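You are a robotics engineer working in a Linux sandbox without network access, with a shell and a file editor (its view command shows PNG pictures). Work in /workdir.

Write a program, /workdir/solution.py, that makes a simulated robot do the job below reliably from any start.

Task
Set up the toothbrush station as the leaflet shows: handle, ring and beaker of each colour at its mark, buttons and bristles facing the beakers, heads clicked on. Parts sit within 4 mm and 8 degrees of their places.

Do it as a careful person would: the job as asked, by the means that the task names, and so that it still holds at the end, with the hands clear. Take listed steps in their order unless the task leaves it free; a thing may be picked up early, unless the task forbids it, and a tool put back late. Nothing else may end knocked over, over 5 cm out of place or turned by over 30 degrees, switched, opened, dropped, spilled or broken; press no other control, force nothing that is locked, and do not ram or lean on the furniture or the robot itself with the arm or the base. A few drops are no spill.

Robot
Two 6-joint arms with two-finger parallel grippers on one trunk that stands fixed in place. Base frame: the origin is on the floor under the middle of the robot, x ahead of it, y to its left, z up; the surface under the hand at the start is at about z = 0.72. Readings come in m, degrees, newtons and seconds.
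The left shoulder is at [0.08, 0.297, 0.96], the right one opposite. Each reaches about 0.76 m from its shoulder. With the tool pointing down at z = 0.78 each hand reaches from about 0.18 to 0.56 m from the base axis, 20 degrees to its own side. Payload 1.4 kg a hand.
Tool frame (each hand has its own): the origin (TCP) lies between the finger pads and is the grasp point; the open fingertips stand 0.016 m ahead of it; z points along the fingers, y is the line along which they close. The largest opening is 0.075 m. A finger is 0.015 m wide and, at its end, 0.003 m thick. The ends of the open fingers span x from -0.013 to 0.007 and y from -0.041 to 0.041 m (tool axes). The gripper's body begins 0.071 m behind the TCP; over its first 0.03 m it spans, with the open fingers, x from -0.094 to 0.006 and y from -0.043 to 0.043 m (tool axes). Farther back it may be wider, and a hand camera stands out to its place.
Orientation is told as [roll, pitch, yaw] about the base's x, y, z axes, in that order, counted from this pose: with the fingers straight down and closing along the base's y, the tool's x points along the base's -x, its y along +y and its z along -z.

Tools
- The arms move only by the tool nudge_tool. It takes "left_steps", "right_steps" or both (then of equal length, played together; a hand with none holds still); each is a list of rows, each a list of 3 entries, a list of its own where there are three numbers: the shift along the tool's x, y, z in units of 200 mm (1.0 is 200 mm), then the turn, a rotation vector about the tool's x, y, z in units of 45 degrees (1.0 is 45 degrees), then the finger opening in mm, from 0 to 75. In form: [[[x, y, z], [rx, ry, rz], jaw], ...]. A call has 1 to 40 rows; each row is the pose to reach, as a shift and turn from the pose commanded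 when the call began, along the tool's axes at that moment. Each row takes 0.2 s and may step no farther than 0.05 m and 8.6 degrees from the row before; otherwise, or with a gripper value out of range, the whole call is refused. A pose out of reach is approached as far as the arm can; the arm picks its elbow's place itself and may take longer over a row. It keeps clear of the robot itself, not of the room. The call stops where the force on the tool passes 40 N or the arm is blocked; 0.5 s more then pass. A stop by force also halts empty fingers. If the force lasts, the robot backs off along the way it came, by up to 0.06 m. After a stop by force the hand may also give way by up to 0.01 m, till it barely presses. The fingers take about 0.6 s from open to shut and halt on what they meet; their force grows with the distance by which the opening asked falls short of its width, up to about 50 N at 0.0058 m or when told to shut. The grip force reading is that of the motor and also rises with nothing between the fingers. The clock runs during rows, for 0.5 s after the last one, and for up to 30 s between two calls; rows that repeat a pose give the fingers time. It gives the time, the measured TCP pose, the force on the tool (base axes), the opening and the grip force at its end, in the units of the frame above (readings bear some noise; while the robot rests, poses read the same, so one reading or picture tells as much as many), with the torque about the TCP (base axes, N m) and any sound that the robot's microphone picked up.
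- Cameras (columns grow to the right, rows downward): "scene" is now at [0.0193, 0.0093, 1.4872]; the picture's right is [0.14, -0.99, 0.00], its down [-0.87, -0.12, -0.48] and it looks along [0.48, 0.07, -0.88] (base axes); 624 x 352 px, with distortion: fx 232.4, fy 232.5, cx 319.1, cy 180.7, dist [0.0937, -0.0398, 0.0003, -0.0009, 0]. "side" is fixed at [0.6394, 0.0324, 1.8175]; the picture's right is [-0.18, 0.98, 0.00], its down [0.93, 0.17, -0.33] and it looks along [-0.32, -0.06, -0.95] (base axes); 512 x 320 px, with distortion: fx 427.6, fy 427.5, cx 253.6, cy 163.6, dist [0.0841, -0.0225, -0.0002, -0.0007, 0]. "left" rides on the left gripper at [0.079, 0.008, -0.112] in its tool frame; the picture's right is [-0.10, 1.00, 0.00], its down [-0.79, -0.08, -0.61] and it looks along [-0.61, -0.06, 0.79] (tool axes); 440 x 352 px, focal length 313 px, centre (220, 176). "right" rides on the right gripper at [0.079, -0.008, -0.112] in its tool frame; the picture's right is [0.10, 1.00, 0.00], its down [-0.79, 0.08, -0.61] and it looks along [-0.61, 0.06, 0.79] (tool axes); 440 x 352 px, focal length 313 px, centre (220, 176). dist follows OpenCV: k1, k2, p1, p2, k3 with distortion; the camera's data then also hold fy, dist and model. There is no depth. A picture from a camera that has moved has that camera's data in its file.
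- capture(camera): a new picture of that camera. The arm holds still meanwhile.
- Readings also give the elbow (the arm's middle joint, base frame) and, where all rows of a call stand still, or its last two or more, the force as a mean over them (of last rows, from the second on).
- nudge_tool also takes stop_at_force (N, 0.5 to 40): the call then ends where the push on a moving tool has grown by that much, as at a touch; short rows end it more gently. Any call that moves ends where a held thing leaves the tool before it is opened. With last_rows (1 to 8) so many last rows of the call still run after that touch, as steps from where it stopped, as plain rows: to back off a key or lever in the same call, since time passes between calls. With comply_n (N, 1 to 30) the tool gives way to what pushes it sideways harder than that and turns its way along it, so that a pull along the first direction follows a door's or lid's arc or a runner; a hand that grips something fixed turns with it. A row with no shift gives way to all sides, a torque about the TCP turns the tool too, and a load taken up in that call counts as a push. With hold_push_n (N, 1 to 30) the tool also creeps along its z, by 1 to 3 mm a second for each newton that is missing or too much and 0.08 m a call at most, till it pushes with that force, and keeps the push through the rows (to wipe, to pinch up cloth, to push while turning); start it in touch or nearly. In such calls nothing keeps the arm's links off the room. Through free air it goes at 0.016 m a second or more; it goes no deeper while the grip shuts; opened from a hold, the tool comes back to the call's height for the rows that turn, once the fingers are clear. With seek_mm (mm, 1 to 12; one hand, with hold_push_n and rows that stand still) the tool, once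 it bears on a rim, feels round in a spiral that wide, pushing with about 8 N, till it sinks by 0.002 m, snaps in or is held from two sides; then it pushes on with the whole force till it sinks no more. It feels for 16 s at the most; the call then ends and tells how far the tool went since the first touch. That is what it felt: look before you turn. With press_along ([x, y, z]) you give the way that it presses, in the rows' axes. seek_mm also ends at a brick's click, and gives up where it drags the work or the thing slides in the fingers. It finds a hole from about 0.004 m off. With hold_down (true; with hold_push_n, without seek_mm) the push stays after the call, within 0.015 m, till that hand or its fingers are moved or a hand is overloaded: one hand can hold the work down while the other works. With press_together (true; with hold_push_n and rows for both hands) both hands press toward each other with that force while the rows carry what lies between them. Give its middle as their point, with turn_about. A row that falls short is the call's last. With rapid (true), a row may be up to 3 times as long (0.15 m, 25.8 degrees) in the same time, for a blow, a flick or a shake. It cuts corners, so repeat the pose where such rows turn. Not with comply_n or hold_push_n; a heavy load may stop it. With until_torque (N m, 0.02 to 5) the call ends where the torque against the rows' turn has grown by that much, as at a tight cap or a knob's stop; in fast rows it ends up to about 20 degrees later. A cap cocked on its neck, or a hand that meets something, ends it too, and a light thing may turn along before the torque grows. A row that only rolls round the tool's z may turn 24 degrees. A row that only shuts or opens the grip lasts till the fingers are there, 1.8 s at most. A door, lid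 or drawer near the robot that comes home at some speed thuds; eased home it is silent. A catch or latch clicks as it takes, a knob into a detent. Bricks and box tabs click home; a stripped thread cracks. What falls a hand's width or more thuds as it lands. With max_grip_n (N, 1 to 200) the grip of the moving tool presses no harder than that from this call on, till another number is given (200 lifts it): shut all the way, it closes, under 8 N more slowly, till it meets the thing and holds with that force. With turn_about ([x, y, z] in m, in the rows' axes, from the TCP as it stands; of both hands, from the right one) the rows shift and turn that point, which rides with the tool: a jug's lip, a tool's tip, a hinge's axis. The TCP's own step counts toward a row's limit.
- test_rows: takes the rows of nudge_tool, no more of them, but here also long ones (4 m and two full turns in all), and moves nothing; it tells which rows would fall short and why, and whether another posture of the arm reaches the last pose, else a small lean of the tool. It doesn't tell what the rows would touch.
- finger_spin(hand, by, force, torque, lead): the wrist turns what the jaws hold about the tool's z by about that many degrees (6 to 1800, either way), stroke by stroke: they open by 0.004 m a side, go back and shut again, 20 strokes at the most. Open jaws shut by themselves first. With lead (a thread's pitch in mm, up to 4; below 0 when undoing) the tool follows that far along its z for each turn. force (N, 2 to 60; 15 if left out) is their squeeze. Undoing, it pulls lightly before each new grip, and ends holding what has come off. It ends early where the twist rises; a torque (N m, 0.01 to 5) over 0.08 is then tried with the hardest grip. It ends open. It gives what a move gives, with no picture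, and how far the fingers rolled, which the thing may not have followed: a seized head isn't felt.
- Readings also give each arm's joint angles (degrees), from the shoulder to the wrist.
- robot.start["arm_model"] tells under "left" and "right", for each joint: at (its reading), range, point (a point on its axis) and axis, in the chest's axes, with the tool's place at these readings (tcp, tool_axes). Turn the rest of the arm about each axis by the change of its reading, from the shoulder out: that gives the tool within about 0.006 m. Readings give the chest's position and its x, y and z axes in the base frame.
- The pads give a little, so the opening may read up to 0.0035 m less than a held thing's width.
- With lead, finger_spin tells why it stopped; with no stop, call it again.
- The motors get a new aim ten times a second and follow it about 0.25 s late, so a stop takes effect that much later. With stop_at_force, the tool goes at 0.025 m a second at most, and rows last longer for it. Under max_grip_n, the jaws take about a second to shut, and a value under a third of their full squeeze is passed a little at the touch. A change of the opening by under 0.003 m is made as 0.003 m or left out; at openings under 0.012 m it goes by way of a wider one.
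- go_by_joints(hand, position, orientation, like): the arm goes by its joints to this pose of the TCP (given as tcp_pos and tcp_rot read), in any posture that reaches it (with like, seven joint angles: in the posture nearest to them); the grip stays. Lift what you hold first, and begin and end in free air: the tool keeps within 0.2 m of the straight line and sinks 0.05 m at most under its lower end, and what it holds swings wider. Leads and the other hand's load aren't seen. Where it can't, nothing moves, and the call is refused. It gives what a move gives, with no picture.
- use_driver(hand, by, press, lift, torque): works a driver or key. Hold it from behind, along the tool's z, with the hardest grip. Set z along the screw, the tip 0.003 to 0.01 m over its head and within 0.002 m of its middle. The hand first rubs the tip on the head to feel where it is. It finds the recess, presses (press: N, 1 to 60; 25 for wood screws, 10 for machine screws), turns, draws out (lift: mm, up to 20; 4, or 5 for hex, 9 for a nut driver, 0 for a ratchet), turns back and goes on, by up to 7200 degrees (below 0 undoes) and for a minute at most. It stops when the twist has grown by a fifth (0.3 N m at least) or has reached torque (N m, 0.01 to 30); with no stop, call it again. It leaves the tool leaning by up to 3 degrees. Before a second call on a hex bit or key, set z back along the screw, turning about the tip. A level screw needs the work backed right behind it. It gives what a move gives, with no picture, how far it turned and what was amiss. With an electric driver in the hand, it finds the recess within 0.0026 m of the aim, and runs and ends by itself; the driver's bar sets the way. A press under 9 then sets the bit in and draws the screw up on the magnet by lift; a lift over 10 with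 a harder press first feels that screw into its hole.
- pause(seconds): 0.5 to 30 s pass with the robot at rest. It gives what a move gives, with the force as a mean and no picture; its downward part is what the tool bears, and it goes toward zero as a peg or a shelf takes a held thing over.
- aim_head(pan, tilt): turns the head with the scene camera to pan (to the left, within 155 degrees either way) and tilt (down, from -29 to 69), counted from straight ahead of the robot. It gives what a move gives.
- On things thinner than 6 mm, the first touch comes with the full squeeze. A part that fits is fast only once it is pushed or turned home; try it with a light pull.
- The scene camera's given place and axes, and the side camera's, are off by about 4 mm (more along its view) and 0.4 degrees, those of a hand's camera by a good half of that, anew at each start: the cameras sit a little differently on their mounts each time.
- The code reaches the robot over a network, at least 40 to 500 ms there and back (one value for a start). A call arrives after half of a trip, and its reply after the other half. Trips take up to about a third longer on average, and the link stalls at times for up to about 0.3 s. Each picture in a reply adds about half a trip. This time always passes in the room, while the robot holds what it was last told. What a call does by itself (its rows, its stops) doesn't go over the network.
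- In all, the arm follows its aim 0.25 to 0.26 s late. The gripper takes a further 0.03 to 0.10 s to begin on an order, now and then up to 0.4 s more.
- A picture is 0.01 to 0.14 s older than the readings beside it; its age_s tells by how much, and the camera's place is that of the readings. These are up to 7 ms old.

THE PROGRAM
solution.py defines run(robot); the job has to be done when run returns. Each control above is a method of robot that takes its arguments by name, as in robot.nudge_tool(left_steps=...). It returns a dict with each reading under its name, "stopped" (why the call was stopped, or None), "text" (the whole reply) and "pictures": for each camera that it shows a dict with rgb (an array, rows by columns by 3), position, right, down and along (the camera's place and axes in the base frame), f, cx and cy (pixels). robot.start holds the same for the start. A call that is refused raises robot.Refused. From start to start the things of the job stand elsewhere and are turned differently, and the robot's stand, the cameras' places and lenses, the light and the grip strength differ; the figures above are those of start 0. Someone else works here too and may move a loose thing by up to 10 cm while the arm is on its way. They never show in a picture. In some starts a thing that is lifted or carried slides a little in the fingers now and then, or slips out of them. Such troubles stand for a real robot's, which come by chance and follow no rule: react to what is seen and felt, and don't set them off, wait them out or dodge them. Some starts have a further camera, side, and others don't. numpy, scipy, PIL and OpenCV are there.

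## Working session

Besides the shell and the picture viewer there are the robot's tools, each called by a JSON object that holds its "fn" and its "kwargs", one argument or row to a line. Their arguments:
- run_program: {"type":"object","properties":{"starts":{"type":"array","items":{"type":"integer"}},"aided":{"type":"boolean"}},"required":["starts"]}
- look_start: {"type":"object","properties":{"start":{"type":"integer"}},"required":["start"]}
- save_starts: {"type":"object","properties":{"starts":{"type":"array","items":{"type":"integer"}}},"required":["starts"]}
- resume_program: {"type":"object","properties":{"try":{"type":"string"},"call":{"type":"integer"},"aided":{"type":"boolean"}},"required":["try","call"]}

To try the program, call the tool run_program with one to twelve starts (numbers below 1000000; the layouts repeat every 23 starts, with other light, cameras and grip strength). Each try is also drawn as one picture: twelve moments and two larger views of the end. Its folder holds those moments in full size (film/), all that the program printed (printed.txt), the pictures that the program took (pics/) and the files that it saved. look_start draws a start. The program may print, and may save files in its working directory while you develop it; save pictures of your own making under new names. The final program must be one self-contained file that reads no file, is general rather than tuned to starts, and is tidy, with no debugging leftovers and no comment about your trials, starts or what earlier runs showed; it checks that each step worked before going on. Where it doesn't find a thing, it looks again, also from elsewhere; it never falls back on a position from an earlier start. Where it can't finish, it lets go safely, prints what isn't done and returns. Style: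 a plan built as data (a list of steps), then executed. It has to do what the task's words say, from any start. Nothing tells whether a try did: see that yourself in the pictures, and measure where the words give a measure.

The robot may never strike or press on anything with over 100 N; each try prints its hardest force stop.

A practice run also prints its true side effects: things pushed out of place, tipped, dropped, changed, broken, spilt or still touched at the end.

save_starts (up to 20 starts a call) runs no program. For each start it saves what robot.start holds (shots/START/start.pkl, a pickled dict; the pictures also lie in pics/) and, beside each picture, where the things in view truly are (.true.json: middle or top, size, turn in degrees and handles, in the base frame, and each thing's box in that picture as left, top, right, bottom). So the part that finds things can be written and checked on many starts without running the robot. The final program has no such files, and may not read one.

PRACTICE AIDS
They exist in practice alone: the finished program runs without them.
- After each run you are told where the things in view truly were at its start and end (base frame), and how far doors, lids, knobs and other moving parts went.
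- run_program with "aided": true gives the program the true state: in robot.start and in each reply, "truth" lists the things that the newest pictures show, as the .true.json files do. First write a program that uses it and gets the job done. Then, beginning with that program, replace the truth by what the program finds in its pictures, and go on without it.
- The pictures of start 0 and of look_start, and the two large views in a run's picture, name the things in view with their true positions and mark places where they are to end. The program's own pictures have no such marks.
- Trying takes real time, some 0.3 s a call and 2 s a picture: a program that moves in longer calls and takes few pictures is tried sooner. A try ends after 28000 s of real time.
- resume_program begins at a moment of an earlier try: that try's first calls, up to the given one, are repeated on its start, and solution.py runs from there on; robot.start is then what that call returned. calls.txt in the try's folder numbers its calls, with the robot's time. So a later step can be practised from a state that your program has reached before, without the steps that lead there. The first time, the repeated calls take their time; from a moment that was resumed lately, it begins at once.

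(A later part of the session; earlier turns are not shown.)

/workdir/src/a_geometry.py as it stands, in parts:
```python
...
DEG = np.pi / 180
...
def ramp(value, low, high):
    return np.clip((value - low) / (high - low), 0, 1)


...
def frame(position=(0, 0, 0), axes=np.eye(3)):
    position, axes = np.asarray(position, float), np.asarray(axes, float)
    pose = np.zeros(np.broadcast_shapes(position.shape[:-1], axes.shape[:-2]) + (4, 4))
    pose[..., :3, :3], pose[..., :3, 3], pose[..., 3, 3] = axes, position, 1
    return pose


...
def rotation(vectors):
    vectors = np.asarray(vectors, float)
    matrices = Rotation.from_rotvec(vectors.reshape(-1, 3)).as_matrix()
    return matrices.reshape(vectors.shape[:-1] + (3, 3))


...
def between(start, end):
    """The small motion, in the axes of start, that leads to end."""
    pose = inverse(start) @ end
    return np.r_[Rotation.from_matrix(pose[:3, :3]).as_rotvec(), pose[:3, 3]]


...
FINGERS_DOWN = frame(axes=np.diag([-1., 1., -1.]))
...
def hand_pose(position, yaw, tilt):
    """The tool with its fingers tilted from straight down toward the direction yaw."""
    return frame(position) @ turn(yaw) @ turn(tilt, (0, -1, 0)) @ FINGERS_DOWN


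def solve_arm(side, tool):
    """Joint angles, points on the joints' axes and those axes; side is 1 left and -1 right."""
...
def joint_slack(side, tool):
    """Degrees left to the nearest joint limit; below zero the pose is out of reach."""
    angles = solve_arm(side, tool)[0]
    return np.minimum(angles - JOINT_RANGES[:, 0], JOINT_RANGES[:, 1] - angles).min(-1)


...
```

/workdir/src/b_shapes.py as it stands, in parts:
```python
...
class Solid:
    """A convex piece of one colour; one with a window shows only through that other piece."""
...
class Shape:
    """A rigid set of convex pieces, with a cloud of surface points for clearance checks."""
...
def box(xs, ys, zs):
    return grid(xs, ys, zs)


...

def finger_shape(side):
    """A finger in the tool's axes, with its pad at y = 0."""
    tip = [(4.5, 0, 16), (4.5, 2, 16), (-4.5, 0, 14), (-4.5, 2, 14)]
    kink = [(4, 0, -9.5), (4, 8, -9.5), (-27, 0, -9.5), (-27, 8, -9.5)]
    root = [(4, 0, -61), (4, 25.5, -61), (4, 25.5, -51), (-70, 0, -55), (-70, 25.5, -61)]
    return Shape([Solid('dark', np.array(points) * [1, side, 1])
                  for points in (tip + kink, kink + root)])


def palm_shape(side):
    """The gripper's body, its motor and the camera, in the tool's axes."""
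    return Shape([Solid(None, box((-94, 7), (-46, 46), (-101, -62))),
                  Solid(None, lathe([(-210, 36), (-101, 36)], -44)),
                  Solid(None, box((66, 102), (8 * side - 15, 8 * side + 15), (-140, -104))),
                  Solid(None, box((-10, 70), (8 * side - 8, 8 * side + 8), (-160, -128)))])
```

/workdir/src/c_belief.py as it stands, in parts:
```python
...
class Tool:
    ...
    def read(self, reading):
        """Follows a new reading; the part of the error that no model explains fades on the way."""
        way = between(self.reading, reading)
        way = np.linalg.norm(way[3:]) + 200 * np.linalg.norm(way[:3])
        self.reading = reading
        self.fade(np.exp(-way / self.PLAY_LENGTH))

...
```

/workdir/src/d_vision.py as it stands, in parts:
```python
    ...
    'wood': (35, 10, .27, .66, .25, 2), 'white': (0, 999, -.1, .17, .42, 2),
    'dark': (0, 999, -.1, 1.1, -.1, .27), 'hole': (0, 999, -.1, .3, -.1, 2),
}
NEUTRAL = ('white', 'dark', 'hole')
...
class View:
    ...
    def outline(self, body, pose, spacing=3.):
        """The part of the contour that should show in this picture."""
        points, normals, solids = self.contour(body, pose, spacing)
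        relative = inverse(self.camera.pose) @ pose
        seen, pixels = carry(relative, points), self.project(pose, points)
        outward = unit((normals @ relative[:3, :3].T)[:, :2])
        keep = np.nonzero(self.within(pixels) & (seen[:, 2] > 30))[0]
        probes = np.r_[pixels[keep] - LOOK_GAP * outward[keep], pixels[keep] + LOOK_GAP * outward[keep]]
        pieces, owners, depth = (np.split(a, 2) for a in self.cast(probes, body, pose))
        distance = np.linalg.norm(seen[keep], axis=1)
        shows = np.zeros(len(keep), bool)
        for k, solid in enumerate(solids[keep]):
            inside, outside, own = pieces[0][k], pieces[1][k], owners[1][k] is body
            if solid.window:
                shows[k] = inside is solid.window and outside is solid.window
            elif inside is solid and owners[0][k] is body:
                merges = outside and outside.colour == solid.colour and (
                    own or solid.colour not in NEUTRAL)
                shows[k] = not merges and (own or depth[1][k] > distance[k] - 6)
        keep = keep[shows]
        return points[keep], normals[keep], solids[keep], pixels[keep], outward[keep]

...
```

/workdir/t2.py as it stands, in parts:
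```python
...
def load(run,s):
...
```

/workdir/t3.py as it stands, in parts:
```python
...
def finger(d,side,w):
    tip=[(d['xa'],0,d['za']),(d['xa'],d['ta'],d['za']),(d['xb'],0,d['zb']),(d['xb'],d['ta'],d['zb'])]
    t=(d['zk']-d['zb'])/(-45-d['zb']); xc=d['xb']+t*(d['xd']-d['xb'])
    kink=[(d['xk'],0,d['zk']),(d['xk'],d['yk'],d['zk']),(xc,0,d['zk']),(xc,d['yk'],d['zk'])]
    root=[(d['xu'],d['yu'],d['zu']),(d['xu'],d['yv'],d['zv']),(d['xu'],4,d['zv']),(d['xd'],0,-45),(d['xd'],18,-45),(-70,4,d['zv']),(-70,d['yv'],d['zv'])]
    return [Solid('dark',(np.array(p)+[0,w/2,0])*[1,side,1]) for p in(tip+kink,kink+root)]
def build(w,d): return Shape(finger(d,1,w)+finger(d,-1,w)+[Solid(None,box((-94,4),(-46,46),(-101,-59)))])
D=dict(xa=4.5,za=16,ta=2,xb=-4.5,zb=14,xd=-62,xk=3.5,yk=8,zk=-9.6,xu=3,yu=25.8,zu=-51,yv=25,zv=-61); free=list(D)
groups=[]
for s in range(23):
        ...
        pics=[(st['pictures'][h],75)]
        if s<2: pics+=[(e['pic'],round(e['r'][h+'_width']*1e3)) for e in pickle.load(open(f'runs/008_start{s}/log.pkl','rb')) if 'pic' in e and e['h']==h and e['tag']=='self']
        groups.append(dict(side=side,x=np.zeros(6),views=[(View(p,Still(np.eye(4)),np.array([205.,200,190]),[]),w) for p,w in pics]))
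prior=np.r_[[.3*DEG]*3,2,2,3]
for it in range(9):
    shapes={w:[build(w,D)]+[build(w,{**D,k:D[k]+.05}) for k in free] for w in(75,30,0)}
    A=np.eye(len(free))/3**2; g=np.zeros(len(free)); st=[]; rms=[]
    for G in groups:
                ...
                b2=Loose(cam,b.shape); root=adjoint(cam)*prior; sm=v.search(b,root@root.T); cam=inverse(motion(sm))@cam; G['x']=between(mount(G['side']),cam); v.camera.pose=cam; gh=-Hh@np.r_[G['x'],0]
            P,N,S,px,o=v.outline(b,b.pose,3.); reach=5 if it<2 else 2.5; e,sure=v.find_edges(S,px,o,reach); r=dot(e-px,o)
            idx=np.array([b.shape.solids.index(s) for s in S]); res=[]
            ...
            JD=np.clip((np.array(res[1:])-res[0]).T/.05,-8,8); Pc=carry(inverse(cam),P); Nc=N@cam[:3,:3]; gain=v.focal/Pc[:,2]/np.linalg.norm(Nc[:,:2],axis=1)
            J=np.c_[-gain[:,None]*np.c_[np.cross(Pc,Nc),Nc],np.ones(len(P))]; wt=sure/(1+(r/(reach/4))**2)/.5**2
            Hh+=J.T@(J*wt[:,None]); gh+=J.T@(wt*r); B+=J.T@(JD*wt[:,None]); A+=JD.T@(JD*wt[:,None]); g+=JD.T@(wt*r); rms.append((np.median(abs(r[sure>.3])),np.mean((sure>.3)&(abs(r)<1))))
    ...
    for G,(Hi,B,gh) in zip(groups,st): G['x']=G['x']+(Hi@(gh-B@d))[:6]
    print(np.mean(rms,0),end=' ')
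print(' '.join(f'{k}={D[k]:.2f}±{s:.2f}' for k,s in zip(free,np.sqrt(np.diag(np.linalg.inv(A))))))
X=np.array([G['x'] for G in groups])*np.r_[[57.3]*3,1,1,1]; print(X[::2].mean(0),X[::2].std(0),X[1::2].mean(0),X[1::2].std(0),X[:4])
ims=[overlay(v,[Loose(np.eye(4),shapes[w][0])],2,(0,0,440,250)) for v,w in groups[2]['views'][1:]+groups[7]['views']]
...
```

View /workdir/v/a.png

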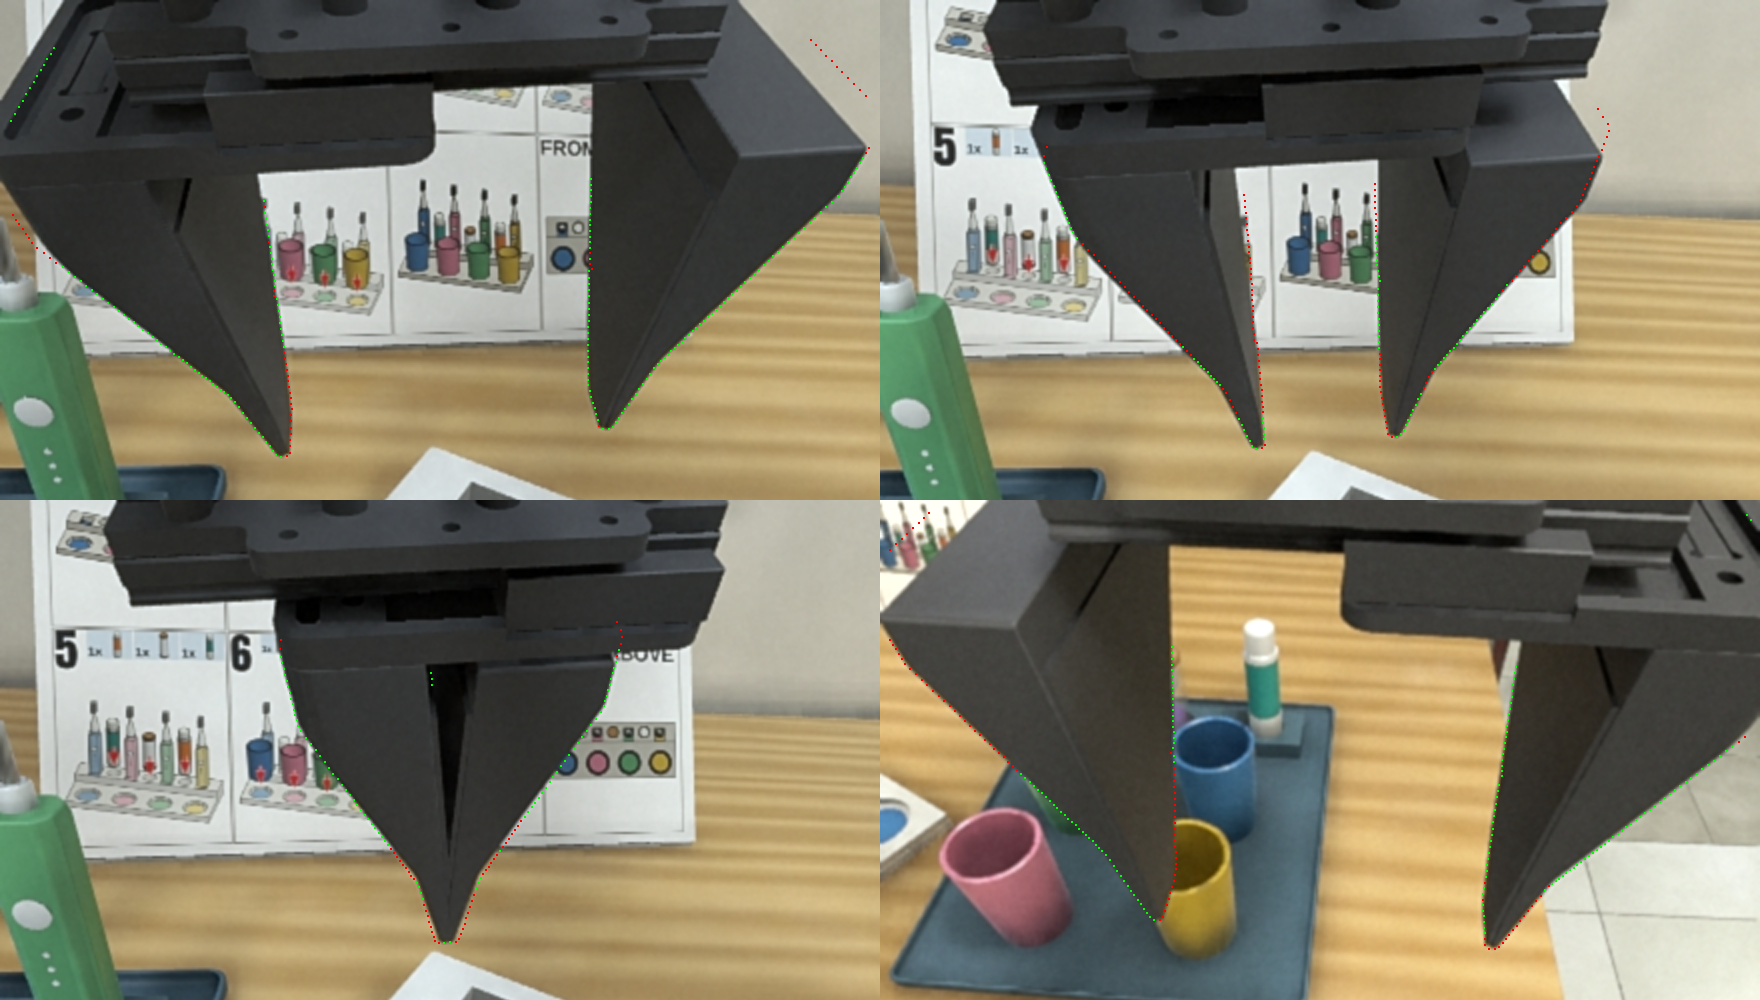

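```bash
cd /workdir; python - <<'E'
s=open('t3.py').read()
s=s.replace("tip=[(d['xa'],0,d['za']),(d['xa'],d['ta'],d['za']),(d['xb'],0,d['zb']),(d['xb'],d['ta'],d['zb'])]","tip=[(d['xa'],d['ya'],d['za']),(d['xa'],d['ta'],d['za']),(d['xb'],d['yb'],d['zb']),(d['xb'],d['yb']+1.5,d['zb'])]")
s=s.replace("(xc,0,d['zk']),(xc,d['yk'],d['zk'])]","(xc,d['yb']+t*(d['yd']-d['yb']),d['zk']),(xc,d['yk']-1,d['zk'])]").replace("(d['xd'],0,-45)","(d['xd'],d['yd'],-45)").replace("(d['xk'],0,d['zk'])","(d['xk'],.5,d['zk'])")
s=s.replace("(d['xu'],d['yv'],d['zv']),(d['xu'],4","(d['xv'],d['yv'],d['zv']),(d['xv'],4").replace("(-70,4,d['zv']),(-70,d['yv'],d['zv'])","(-70,6,d['zv']),(-70,d['yv']-3,d['zv'])")
s=s.replace("D=dict(xa=4.5","D=dict(ya=0,yb=0,yd=1,xv=4,xa=4.5").replace("box((-94,4),(-46,46),(-101,-59))","box((-94,8),(-70,70),(-101,-55))")
s=s.replace("wt=sure/(1+(r/(reach/4))**2)/.5**2","wt=sure/(1+(r/(reach/3))**2)/.5**2*(1 if len(G['views'])==1 else 6)").replace("range(9)","range(16)").replace("reach=5 if it<2 else 2.5","reach=7 if it<6 else 4 if it<10 else 2.5")
s=s.replace("groups=[]","COLOURS['dark']=(0,999,-.1,.45,-.1,.45)\ngroups=[]").replace("print(np.mean(rms,0),end=' ')","pass").replace("X=np.array([G","print(np.mean(rms,0));X=np.array([G")
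open('t3.py','w').write(s)
E
time python t3.py
```

```text
ya=-0.30±0.03 yb=-0.11±0.02 yd=0.84±0.03 xv=8.92±0.34 xa=5.95±0.36 za=13.06±0.38 ta=2.61±0.02 xb=-7.12±0.36 zb=13.71±0.37 xd=-52.42±0.54 xk=5.12±0.35 yk=7.17±0.02 zk=-10.23±0.38 xu=8.33±0.34 yu=22.88±0.02 zu=-56.26±0.37 yv=22.91±0.02 zv=-64.90±0.37
[0.3  0.91]
[-0.46  0.14  0.06 -0.19  0.21 -1.09] [0.13 0.14 0.15 1.31 0.84 3.4 ] [-0.44 -0.16 -0.02 -0.26 -0.68  0.15] [0.14 0.13 0.12 1.1  1.03 2.22] [[-0.58 -0.07  0.17  0.65  0.1   0.19]
 [-0.39  0.08 -0.17 -0.37 -1.09  0.81]
 [-0.83  0.11 -0.06  0.91  1.34 -5.43]
 [-0.49 -0.06 -0.18  0.55 -0.44  3.75]]
real	0m35.083s
user	0m33.031s
sys	0m0.446s
```

```bash
cd /workdir; python - <<'E'
s=open('t3.py').read()
s=s.replace("(-70,6,d['zv']),(-70,d['yv']-3,d['zv'])","(d['xd'],6,d['zv']),(d['xd'],d['yv']-8,d['zv'])").replace("(d['xd'],18,-45)","(d['xd'],8,-45)").replace("(xc,d['yk']-1,d['zk'])","(xc,3,d['zk'])")
s=s.replace("prior=np.r_[[.3*DEG]*3,2,2,3]","prior=np.r_[[.2*DEG]*3,1.5,1.5,3]").replace("/.5**2*(1 if len(G['views'])==1 else 6)","/1.**2*(1 if len(G['views'])==1 else 6)").replace("np.eye(len(free))/3**2","np.eye(len(free))/10**2")
open('t3.py','w').write(s)
E
time python t3.py
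```

```text
ya=-0.27±0.05 yb=-0.11±0.04 yd=0.93±0.05 xv=8.77±0.33 xa=6.48±0.34 za=13.71±0.40 ta=2.62±0.05 xb=-6.54±0.35 zb=14.38±0.40 xd=-53.18±0.62 xk=5.72±0.33 yk=6.99±0.04 zk=-9.77±0.39 xu=8.40±0.32 yu=22.87±0.03 zu=-55.69±0.38 yv=22.94±0.05 zv=-64.33±0.38
[0.29 0.9 ]
[-0.06  0.05  0.06  0.    0.37 -0.74] [0.1  0.08 0.13 1.26 0.83 3.31] [-0.04 -0.06 -0.03 -0.49 -0.48  0.43] [0.09 0.07 0.1  1.09 1.   2.19] [[-0.16 -0.1   0.15  0.68  0.28  0.51]
 [ 0.01  0.12 -0.15 -0.4  -0.92  1.11]
 [-0.41  0.06 -0.07  1.    1.59 -5.09]
 [-0.1  -0.03 -0.16  0.53 -0.29  4.03]]
real	0m33.196s
user	0m32.435s
sys	0m0.523s
```

View /workdir/v/a.png

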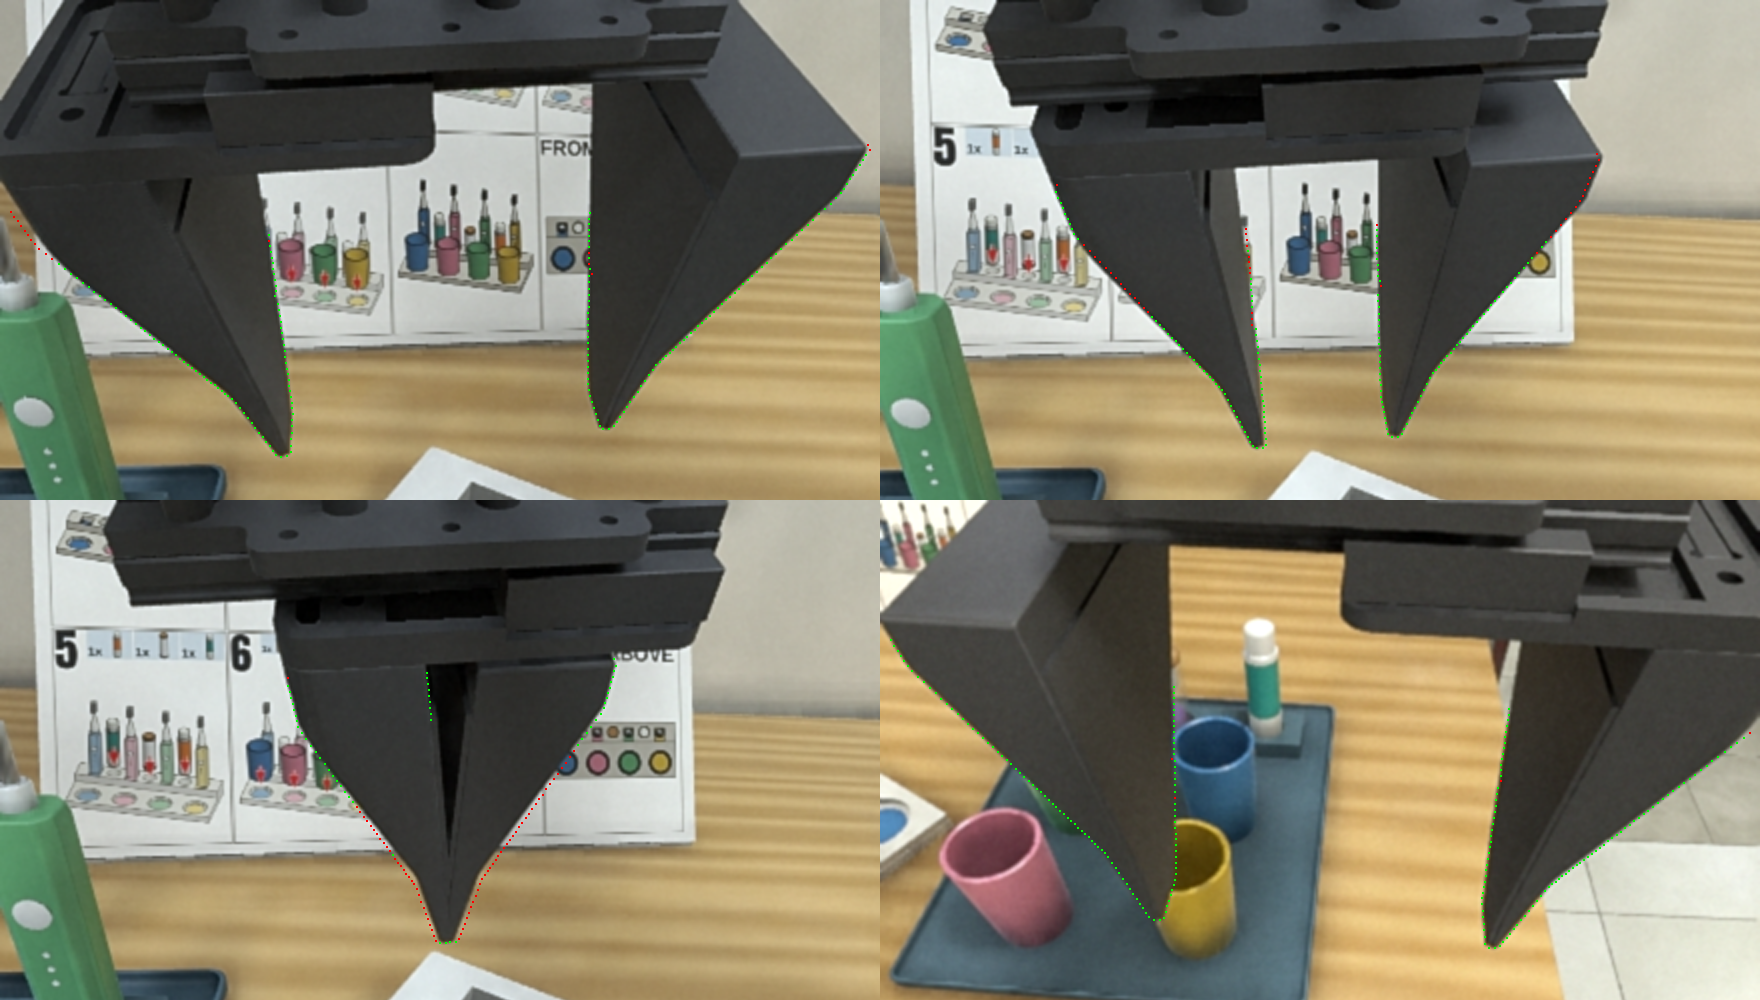

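```bash
cd /workdir; sed -i "s/and e\['tag'\]=='self'\]/and e['tag']=='self' and e['r'][h+'_width']>.01]/" t3.py; python t3.py; python - <<'E'
import pickle
L=pickle.load(open('/workdir/runs/007_start0/log.pkl','rb'))
for e in L:
    if e['tag']=='grip': print(e['r']['text'][:900]); break
E
cat runs/007_start0/printed.txt | cut -c1-170 | head -30
```

```text
ya=0.02±0.05 yb=-0.13±0.04 yd=1.57±0.08 xv=8.83±0.35 xa=5.88±0.34 za=14.72±0.41 ta=2.99±0.05 xb=-6.48±0.35 zb=14.12±0.41 xd=-56.10±0.69 xk=4.46±0.33 yk=7.50±0.05 zk=-7.46±0.39 xu=6.54±0.33 yu=23.87±0.07 zu=-52.85±0.40 yv=23.18±0.09 zv=-64.11±0.40
[0.22 0.95]
[-0.06 -0.01 -0.01  0.19  0.34 -0.74] [0.09 0.08 0.14 1.3  0.84 3.31] [-0.05  0.    0.05 -0.69 -0.5   0.38] [0.08 0.07 0.1  1.12 1.03 2.19] [[-0.13 -0.21  0.07  1.    0.24  0.56]
 [ 0.01  0.2  -0.06 -0.63 -0.99  1.06]
 [-0.38 -0.05 -0.14  1.31  1.56 -5.06]
 [-0.08 -0.01 -0.09  0.45 -0.32  4.02]]
time_s: 11.8
left_tcp_pos: [0.4544, -0.0017, 0.7549]
left_tcp_rot: [-0.2, -0.1, -99.8]
left_contact_force: [-1.0, 1.1, 0.6]
left_mean force: [-2.07, 2.21, 1.07]
left_torque: [0.07, 0.21, 0.07]
left_width: 0.0445
left_finger_force: 49.7
left_joint angles: [41.7, 72.1, 0.0, 42.2, 65.9, 89.8, -58.1]
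left_elbow: [0.263, 0.1201, 1.041]
right_tcp_pos: [0.3504, -0.3299, 1.0202]
right_tcp_rot: [-0.1, -25.1, 0.0]
right_contact_force: [-0.5, -0.6, -0.2]
right_mean force: [0.19, -0.1, 0.05]
right_torque: [0.04, -0.04, 0.0]
right_width: 0.075
right_finger_force: 0.0
right_joint angles: [-6.5, -8.6, 0.0, 104.3, 59.3, 87.4, -5.9]
right_elbow: [0.04, -0.2979, 1.221]
left joints allow a turn about the tool's z of: [60.0, -30.0]
chest position: [-0.0, -0.0, 0.9599]
chest axes: [[1.0, 0.0, 0.0], [0.0, 1.0, 0.0], [0.0, 0.0, 1.0]]
head pan, tilt: [8.0, 61.1]
[ 0.45 -0.    0.74] -100.0 True
down [455.9  -1.7 756. ] [0.2, -0.4, -99.9] err [ 1.5 -0.6  3. ] F [-0.4  0.3  0.5] w 0.075 0.1 None 
grip [454.4  -1.7 754.9] [-0.2, -0.1, -99.8] err [ 0.  -0.6  1.9] F [-1.   1.1  0.6] w 0.0445 49.7 None 
lift [453.6  -0.9 760. ] [-1.0, 0.0, -99.7] err [ -0.8   0.2 -30. ] F [ -0.8   1.3 -10.6] w 0.044 47.9 None 
{'name': 'toothbrush station base', 'centre': [0.414, 0.006, 0.739], 'size': [0.296, 0.124, 0.034], 'yaw': -100.0, 'tilt': 2, 'foot_top_z': [0.72, 0.757]}
turn [380.8  12.4 762.4] [-0.4, 5.0, -42.9] err [-13.6  13.5 -27.6] F [-5.7  6.8 -8. ] w 0.0438 47.3 None 
{'name': 'toothbrush station base', 'centre': [0.347, -0.018, 0.739], 'size': [0.296, 0.124, 0.034], 'yaw': -43.0, 'tilt': 2, 'foot_top_z': [0.72, 0.757]}
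set [380.   11.2 758.1] [-1.8, 4.6, -43.2] err [-14.4  12.3   5.1] F [1.6 0.5 2.4] w 0.0438 47.7 None 
```

```bash
cd /workdir; python - <<'E'
s=open('src/b_shapes.py').read()
i=s.index('def finger_shape'); j=s.index('def palm_shape')
s=s[:i]+'''def finger_shape(side):
    """A finger in the tool's axes, with its pad at y = 0."""
    tip = [(5.9, 0, 14.7), (5.9, 3, 14.7), (-6.5, -.1, 14.1), (-6.5, 1.5, 14.1)]
    kink = [(4.5, .5, -7.5), (4.5, 7.5, -7.5), (-24.6, .5, -7.5), (-24.6, 6, -7.5)]
    knee = [(6.2, 3, -45), (6.2, 21, -45), (-56.1, 1.6, -45), (-56.1, 17, -45)]
    root = [(6.6, 24, -53), *box((-72, 9), (4, 24), (-66,))]
    return Shape([Solid(colour, np.array(points) * [1, side, 1]) for colour, points in
                  (('dark', tip + kink), ('dark', kink + knee), (None, knee + root))])


'''+s[j:].replace("box((-94, 7), (-46, 46), (-101, -62))","box((-94, 9), (-48, 48), (-101, -64))")
open('src/b_shapes.py','w').write(s)
s=open('src/d_vision.py').read()
s=s.replace("'dark': (0, 999, -.1, 1.1, -.1, .27)","'dark': (0, 999, -.1, .45, -.1, .45)")
s=s.replace("""                merges = outside and outside.colour == solid.colour and (
                    own or solid.colour not in NEUTRAL)
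""","""                merges = outside and (outside.colour in (solid.colour, None) if own else
                                      outside.colour == solid.colour not in NEUTRAL)
""")
open('src/d_vision.py','w').write(s)
E
cat src/a_geometry.py > solution.py; cat >> solution.py <<'E'
def tool_of(r,h): return frame(np.array(r[h+'_tcp_pos'])*1000,Rotation.from_euler('xyz',r[h+'_tcp_rot'],degrees=True).as_matrix())@FINGERS_DOWN
def run(robot):
    np.set_printoptions(precision=2,suppress=True,linewidth=190)
    rng=np.random.default_rng(0)
    for h,side,T0 in (('left',1,hand_pose([420,-60,900],0,35)),('left',1,hand_pose([420,130,900],0,35)),('right',-1,hand_pose([420,-30,900],0,68))):
        if side<0: robot.go_by_joints(hand='left',position=[.35,.33,1.0],orientation=[0,-25,0])
        r=robot.go_by_joints(hand=h,position=list(T0[:3,3]/1e3),orientation=list(Rotation.from_matrix((T0@FINGERS_DOWN)[:3,:3]).as_euler('xyz',degrees=True)))
        S={'cmd':T0,'read':tool_of(r,h),'play':np.zeros(6)}
        def follow(poses):
            rows=[]; q0=solve_arm(side,S['cmd'])[0]
            for P in poses:
                d=between(S['cmd'],P); rows.append([list(d[3:]/200),list(np.degrees(d[:3])/45),75.])
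                q=solve_arm(side,P)[0]; S['play']=np.clip(S['play']+(q-q0)/DB,-1,1); q0=q
            r=robot.nudge_tool(**{h+'_steps':rows}); S['cmd']=poses[-1]; S['read']=tool_of(r,h)
        def bent(T,dq):
            _,p,a=solve_arm(side,T); J=frame(p,rotation(a*dq[:,None]*DEG))@frame(-p)
            for j in range(5,-1,-1): T=J[j]@T
            return T
        DB=np.array([.2,.3,.28,.18,.24,.22])
        for mode in 'ABCD':
            E=[]
            for k in range(8):
                G=frame(rng.uniform(-4,4,3))@T0; e=[]
                for it in range(3):
                    err=solve_arm(side,G)[0]-solve_arm(side,S['read'])[0]
                    if mode=='A': follow([bent(S['cmd'],err)]*2)
                    if mode=='B': follow([bent(S['cmd'],err+(np.sign(err)-S['play'])*DB*.8*ramp(abs(err),.02,.07))]*2)
                    if mode=='C':
                        C=bent(S['cmd'],err); sg=np.array([1,1,-1,1,1,1])
                        follow([bent(C,sg*DB*a) for a in (1.8,1.8,-1.4,-1.4,1.,1.,-.7,-.7,.4,.4,0)])
                    if mode=='D':
                        C=bent(S['cmd'],err); sg=np.array([1,1,-1,1,1,1])
                        follow([bent(C,sg*DB*a) for a in (2.5,-2.2,1.9,-1.6,1.3,-1.,.7,-.4,0)])
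                    e.append(S['read'][:3,3]-G[:3,3])
                E.append(e)
            print(h,mode,np.sqrt((np.array(E)**2).mean(0)).ravel(),'lag',solve_arm(side,S['cmd'])[0]-solve_arm(side,S['read'])[0])
E
```

```text
(no output)
```

{"fn": "run_program", "kwargs": {
  "starts": [18,16],
  "aided": true
}}

```text
start 18: the program crashed; ended at 0 s after 1 calls; force stops 0; side effects: none; picture: runs/009_start18/film.png
truly, at the start (base frame, m): toothbrush station base middle [0.438, -0.055, 0.737], turned -90.0 degrees; blue brush handle middle [0.47, 0.234, 0.796], turned -90.0 degrees; blue marker ring middle [0.225, 0.268, 0.724], turned -156.0 degrees; pink brush handle middle [0.47, 0.358, 0.796], turned -90.0 degrees; pink marker ring middle [0.335, 0.19, 0.729], turned 117.0 degrees; green brush handle middle [0.47, 0.172, 0.796], turned -90.0 degrees; green marker ring middle [0.25, 0.322, 0.729], turned -126.0 degrees; yellow brush handle middle [0.47, 0.296, 0.796], turned -90.0 degrees; yellow marker ring middle [0.262, 0.231, 0.729], turned 93.0 degrees; blue rinsing beaker middle [0.385, -0.42, 0.764], turned -90.0 degrees; pink rinsing beaker middle [0.29, -0.31, 0.764], turned -90.0 degrees; green rinsing beaker middle [0.385, -0.31, 0.764], turned -90.0 degrees; yellow rinsing beaker middle [0.29, -0.42, 0.764], turned -90.0 degrees; mint toothpaste dispenser middle [0.478, -0.44, 0.779], turned -90.0 degrees; sand timer middle [0.478, -0.365, 0.766], turned -90.0 degrees; orange toothpaste dispenser middle [0.478, -0.29, 0.779], turned -90.0 degrees
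truly, at the end (base frame, m): toothbrush station base middle [0.438, -0.055, 0.737], turned -90.0 degrees; blue brush handle middle [0.47, 0.234, 0.796], turned -90.0 degrees; blue marker ring middle [0.225, 0.268, 0.724], turned -156.0 degrees; pink brush handle middle [0.47, 0.358, 0.796], turned -90.0 degrees; pink marker ring middle [0.335, 0.19, 0.729], turned 117.0 degrees; green brush handle middle [0.47, 0.172, 0.796], turned -90.0 degrees; green marker ring middle [0.25, 0.322, 0.729], turned -126.0 degrees; yellow brush handle middle [0.47, 0.296, 0.796], turned -90.0 degrees; yellow marker ring middle [0.262, 0.231, 0.729], turned 93.0 degrees; blue rinsing beaker middle [0.385, -0.42, 0.764], turned -90.0 degrees; pink rinsing beaker middle [0.29, -0.31, 0.764], turned -90.0 degrees; green rinsing beaker middle [0.385, -0.31, 0.764], turned -90.0 degrees; yellow rinsing beaker middle [0.29, -0.42, 0.764], turned -90.0 degrees; mint toothpaste dispenser middle [0.478, -0.44, 0.779], turned -90.0 degrees; sand timer middle [0.478, -0.365, 0.766], turned -90.0 degrees; orange toothpaste dispenser middle [0.478, -0.29, 0.779], turned -90.0 degrees
Traceback (most recent call last):
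  File "solution.py", line 174, in run
    r=robot.go_by_joints(hand=h,position=list(T0[:3,3]/1e3),orientation=list(Rotation.from_matrix((T0@FINGERS_DOWN)[:3,:3]).as_euler('xyz',degrees=True)))
Refused: it found no way there; nothing moved

start 16: the program crashed; ended at 0 s after 1 calls; force stops 0; side effects: none; picture: runs/009_start16/film.png
truly, at the start (base frame, m): toothbrush station base middle [0.484, -0.004, 0.737], turned -86.0 degrees; blue brush handle middle [0.52, 0.284, 0.796], turned -90.0 degrees; blue marker ring middle [0.298, 0.354, 0.729], turned -180.0 degrees; pink brush handle middle [0.52, 0.408, 0.796], turned -90.0 degrees; pink marker ring middle [0.318, 0.244, 0.729], turned 145.0 degrees; green brush handle middle [0.52, 0.222, 0.796], turned -90.0 degrees; green marker ring middle [0.34, 0.408, 0.729], turned -90.0 degrees; yellow brush handle middle [0.52, 0.346, 0.796], turned -90.0 degrees; yellow marker ring middle [0.366, 0.261, 0.729], turned 65.0 degrees; blue rinsing beaker middle [0.435, -0.37, 0.764], turned -90.0 degrees; pink rinsing beaker middle [0.34, -0.26, 0.764], turned -90.0 degrees; green rinsing beaker middle [0.435, -0.26, 0.764], turned -90.0 degrees; yellow rinsing beaker middle [0.34, -0.37, 0.764], turned -90.0 degrees; mint toothpaste dispenser middle [0.528, -0.39, 0.779], turned -90.0 degrees; sand timer middle [0.528, -0.315, 0.766], turned -90.0 degrees; orange toothpaste dispenser middle [0.528, -0.24, 0.779], turned -90.0 degrees
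truly, at the end (base frame, m): toothbrush station base middle [0.484, -0.004, 0.737], turned -86.0 degrees; blue brush handle middle [0.52, 0.284, 0.796], turned -90.0 degrees; blue marker ring middle [0.298, 0.354, 0.729], turned -180.0 degrees; pink brush handle middle [0.52, 0.408, 0.796], turned -90.0 degrees; pink marker ring middle [0.318, 0.244, 0.729], turned 145.0 degrees; green brush handle middle [0.52, 0.222, 0.796], turned -90.0 degrees; green marker ring middle [0.34, 0.408, 0.729], turned -90.0 degrees; yellow brush handle middle [0.52, 0.346, 0.796], turned -90.0 degrees; yellow marker ring middle [0.366, 0.261, 0.729], turned 65.0 degrees; blue rinsing beaker middle [0.435, -0.37, 0.764], turned -90.0 degrees; pink rinsing beaker middle [0.34, -0.26, 0.764], turned -90.0 degrees; green rinsing beaker middle [0.435, -0.26, 0.764], turned -90.0 degrees; yellow rinsing beaker middle [0.34, -0.37, 0.764], turned -90.0 degrees; mint toothpaste dispenser middle [0.528, -0.39, 0.779], turned -90.0 degrees; sand timer middle [0.528, -0.315, 0.766], turned -90.0 degrees; orange toothpaste dispenser middle [0.528, -0.24, 0.779], turned -90.0 degrees
Traceback (most recent call last):
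  File "solution.py", line 174, in run
    r=robot.go_by_joints(hand=h,position=list(T0[:3,3]/1e3),orientation=list(Rotation.from_matrix((T0@FINGERS_DOWN)[:3,:3]).as_euler('xyz',degrees=True)))
Refused: it found no way there; nothing moved
```

```bash
cd /workdir; sed -i 's/hand_pose(\[420,-60,900\],0,35)/hand_pose([400,-40,860],0,35)/; s/hand_pose(\[420,130,900\],0,35)/hand_pose([420,130,870],0,35)/' solution.py; python - <<'E'
exec(open('src/a_geometry.py').read())
for s,p,t in((1,[420,-60,900],35),(1,[400,-40,860],35),(1,[420,130,870],35),(-1,[420,-30,900],68),(1,[420,-110,810],35),(1,[420,-110,870],45),(1,[420,-110,900],55)): print(p,t,solve_arm(s,hand_pose(p,0,t))[0].round(1),joint_slack(s,hand_pose(p,0,t)))
E
```

```text
[420, -60, 900] 35 [ 50.1  39.7  71.8  44.3 116.1  44.5] 43.70899712721041
[400, -40, 860] 35 [ 50.5  35.5  88.1  32.3 116.3  44.8] 48.742294330808946
[420, 130, 870] 35 [ 29.5  14.4 118.1  16.2 106.4  24.9] 56.88585552366722
[420, -30, 900] 68 [ 50.5  17.6 128.2 -23.4 135.7  24.5] 29.293057479607427
[420, -110, 810] 35 [ 53.8  55.5  64.3  37.7 117.6  48.2] 40.52731616973216
[420, -110, 870] 45 [ 56.3  46.5  70.7  33.8 126.   46.7] 38.96558764612706
[420, -110, 900] 55 [ 58.7  40.9  78.7  23.9 134.4  43.4] 30.559973475230066
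```

{"fn": "run_program", "kwargs": {
  "starts": [18],
  "aided": true
}}

```text
start 18: the program ran to its end; ended at 517 s after 293 calls; force stops 0; side effects: none; picture: runs/010_start18/film.png
truly, at the start (base frame, m): toothbrush station base middle [0.438, -0.055, 0.737], turned -90.0 degrees; blue brush handle middle [0.47, 0.234, 0.796], turned -90.0 degrees; blue marker ring middle [0.225, 0.268, 0.724], turned -156.0 degrees; pink brush handle middle [0.47, 0.358, 0.796], turned -90.0 degrees; pink marker ring middle [0.335, 0.19, 0.729], turned 117.0 degrees; green brush handle middle [0.47, 0.172, 0.796], turned -90.0 degrees; green marker ring middle [0.25, 0.322, 0.729], turned -126.0 degrees; yellow brush handle middle [0.47, 0.296, 0.796], turned -90.0 degrees; yellow marker ring middle [0.262, 0.231, 0.729], turned 93.0 degrees; blue rinsing beaker middle [0.385, -0.42, 0.764], turned -90.0 degrees; pink rinsing beaker middle [0.29, -0.31, 0.764], turned -90.0 degrees; green rinsing beaker middle [0.385, -0.31, 0.764], turned -90.0 degrees; yellow rinsing beaker middle [0.29, -0.42, 0.764], turned -90.0 degrees; mint toothpaste dispenser middle [0.478, -0.44, 0.779], turned -90.0 degrees; sand timer middle [0.478, -0.365, 0.766], turned -90.0 degrees; orange toothpaste dispenser middle [0.478, -0.29, 0.779], turned -90.0 degrees
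truly, at the end (base frame, m): toothbrush station base middle [0.438, -0.055, 0.737], turned -90.0 degrees; blue brush handle middle [0.47, 0.234, 0.796], turned -90.0 degrees; blue marker ring middle [0.225, 0.268, 0.724], turned -156.0 degrees; pink brush handle middle [0.47, 0.358, 0.796], turned -90.0 degrees; pink marker ring middle [0.335, 0.19, 0.729], turned 117.0 degrees; green brush handle middle [0.47, 0.172, 0.796], turned -90.0 degrees; green marker ring middle [0.25, 0.322, 0.729], turned -126.0 degrees; yellow brush handle middle [0.47, 0.296, 0.796], turned -90.0 degrees; yellow marker ring middle [0.262, 0.231, 0.729], turned 93.0 degrees; blue rinsing beaker middle [0.385, -0.42, 0.764], turned -90.0 degrees; pink rinsing beaker middle [0.29, -0.31, 0.764], turned -90.0 degrees; green rinsing beaker middle [0.385, -0.31, 0.764], turned -90.0 degrees; yellow rinsing beaker middle [0.29, -0.42, 0.764], turned -90.0 degrees; mint toothpaste dispenser middle [0.478, -0.44, 0.779], turned -90.0 degrees; sand timer middle [0.478, -0.365, 0.766], turned -90.0 degrees; orange toothpaste dispenser middle [0.478, -0.29, 0.779], turned -90.0 degrees
left A [1.41 1.54 2.4  0.6  0.83 1.   0.5  0.81 0.86] lag [ 0.02 -0.18 -0.02 -0.01 -0.2  -0.3 ]
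left B [0.9  1.2  1.67 1.28 1.34 1.45 0.95 1.   1.46] lag [-0.08  0.5  -0.38  0.32  0.05  0.12]
left C [0.45 0.83 1.56 0.56 0.6  1.08 0.5  0.5  1.16] lag [ 0.01 -0.01 -0.12  0.03  0.15 -0.21]
left D [0.72 0.35 0.57 0.47 0.43 0.84 0.46 0.43 0.74] lag [ 0.01  0.06 -0.05 -0.01  0.09 -0.01]
left A [0.55 0.92 1.19 0.43 0.35 0.78 0.72 0.63 1.03] lag [-0.11 -0.49  0.39 -0.28 -0.07 -0.11]
left B [0.64 0.51 0.82 0.84 0.74 0.78 1.   0.5  1.1 ] lag [-0.2  -0.09 -0.07  0.02 -0.25 -0.26]
left C [0.51 0.45 0.81 0.42 0.45 0.76 0.52 0.37 0.97] lag [ 0.    0.09 -0.11  0.02  0.04  0.11]
left D [0.56 0.3  0.77 0.42 0.59 0.77 0.33 0.45 0.36] lag [ 0.02  0.01 -0.08  0.2  -0.19 -0.08]
right A [1.12 1.05 2.82 0.57 0.74 1.15 0.52 0.48 1.19] lag [-0.04 -0.03 -0.03 -0.31 -0.14  0.24]
right B [0.62 0.46 0.89 0.69 0.64 0.82 0.92 1.05 0.94] lag [-0.04  0.15 -0.38  0.49 -0.13  0.16]
right C [0.44 0.63 0.98 0.47 0.59 0.83 0.34 0.71 0.48] lag [-0.1  -0.11  0.1  -0.11 -0.27 -0.25]
right D [0.47 0.42 0.44 0.44 0.58 0.61 0.51 0.49 0.64] lag [-0.2  -0.17 -0.02 -0.01 -0.39 -0.1 ]
```

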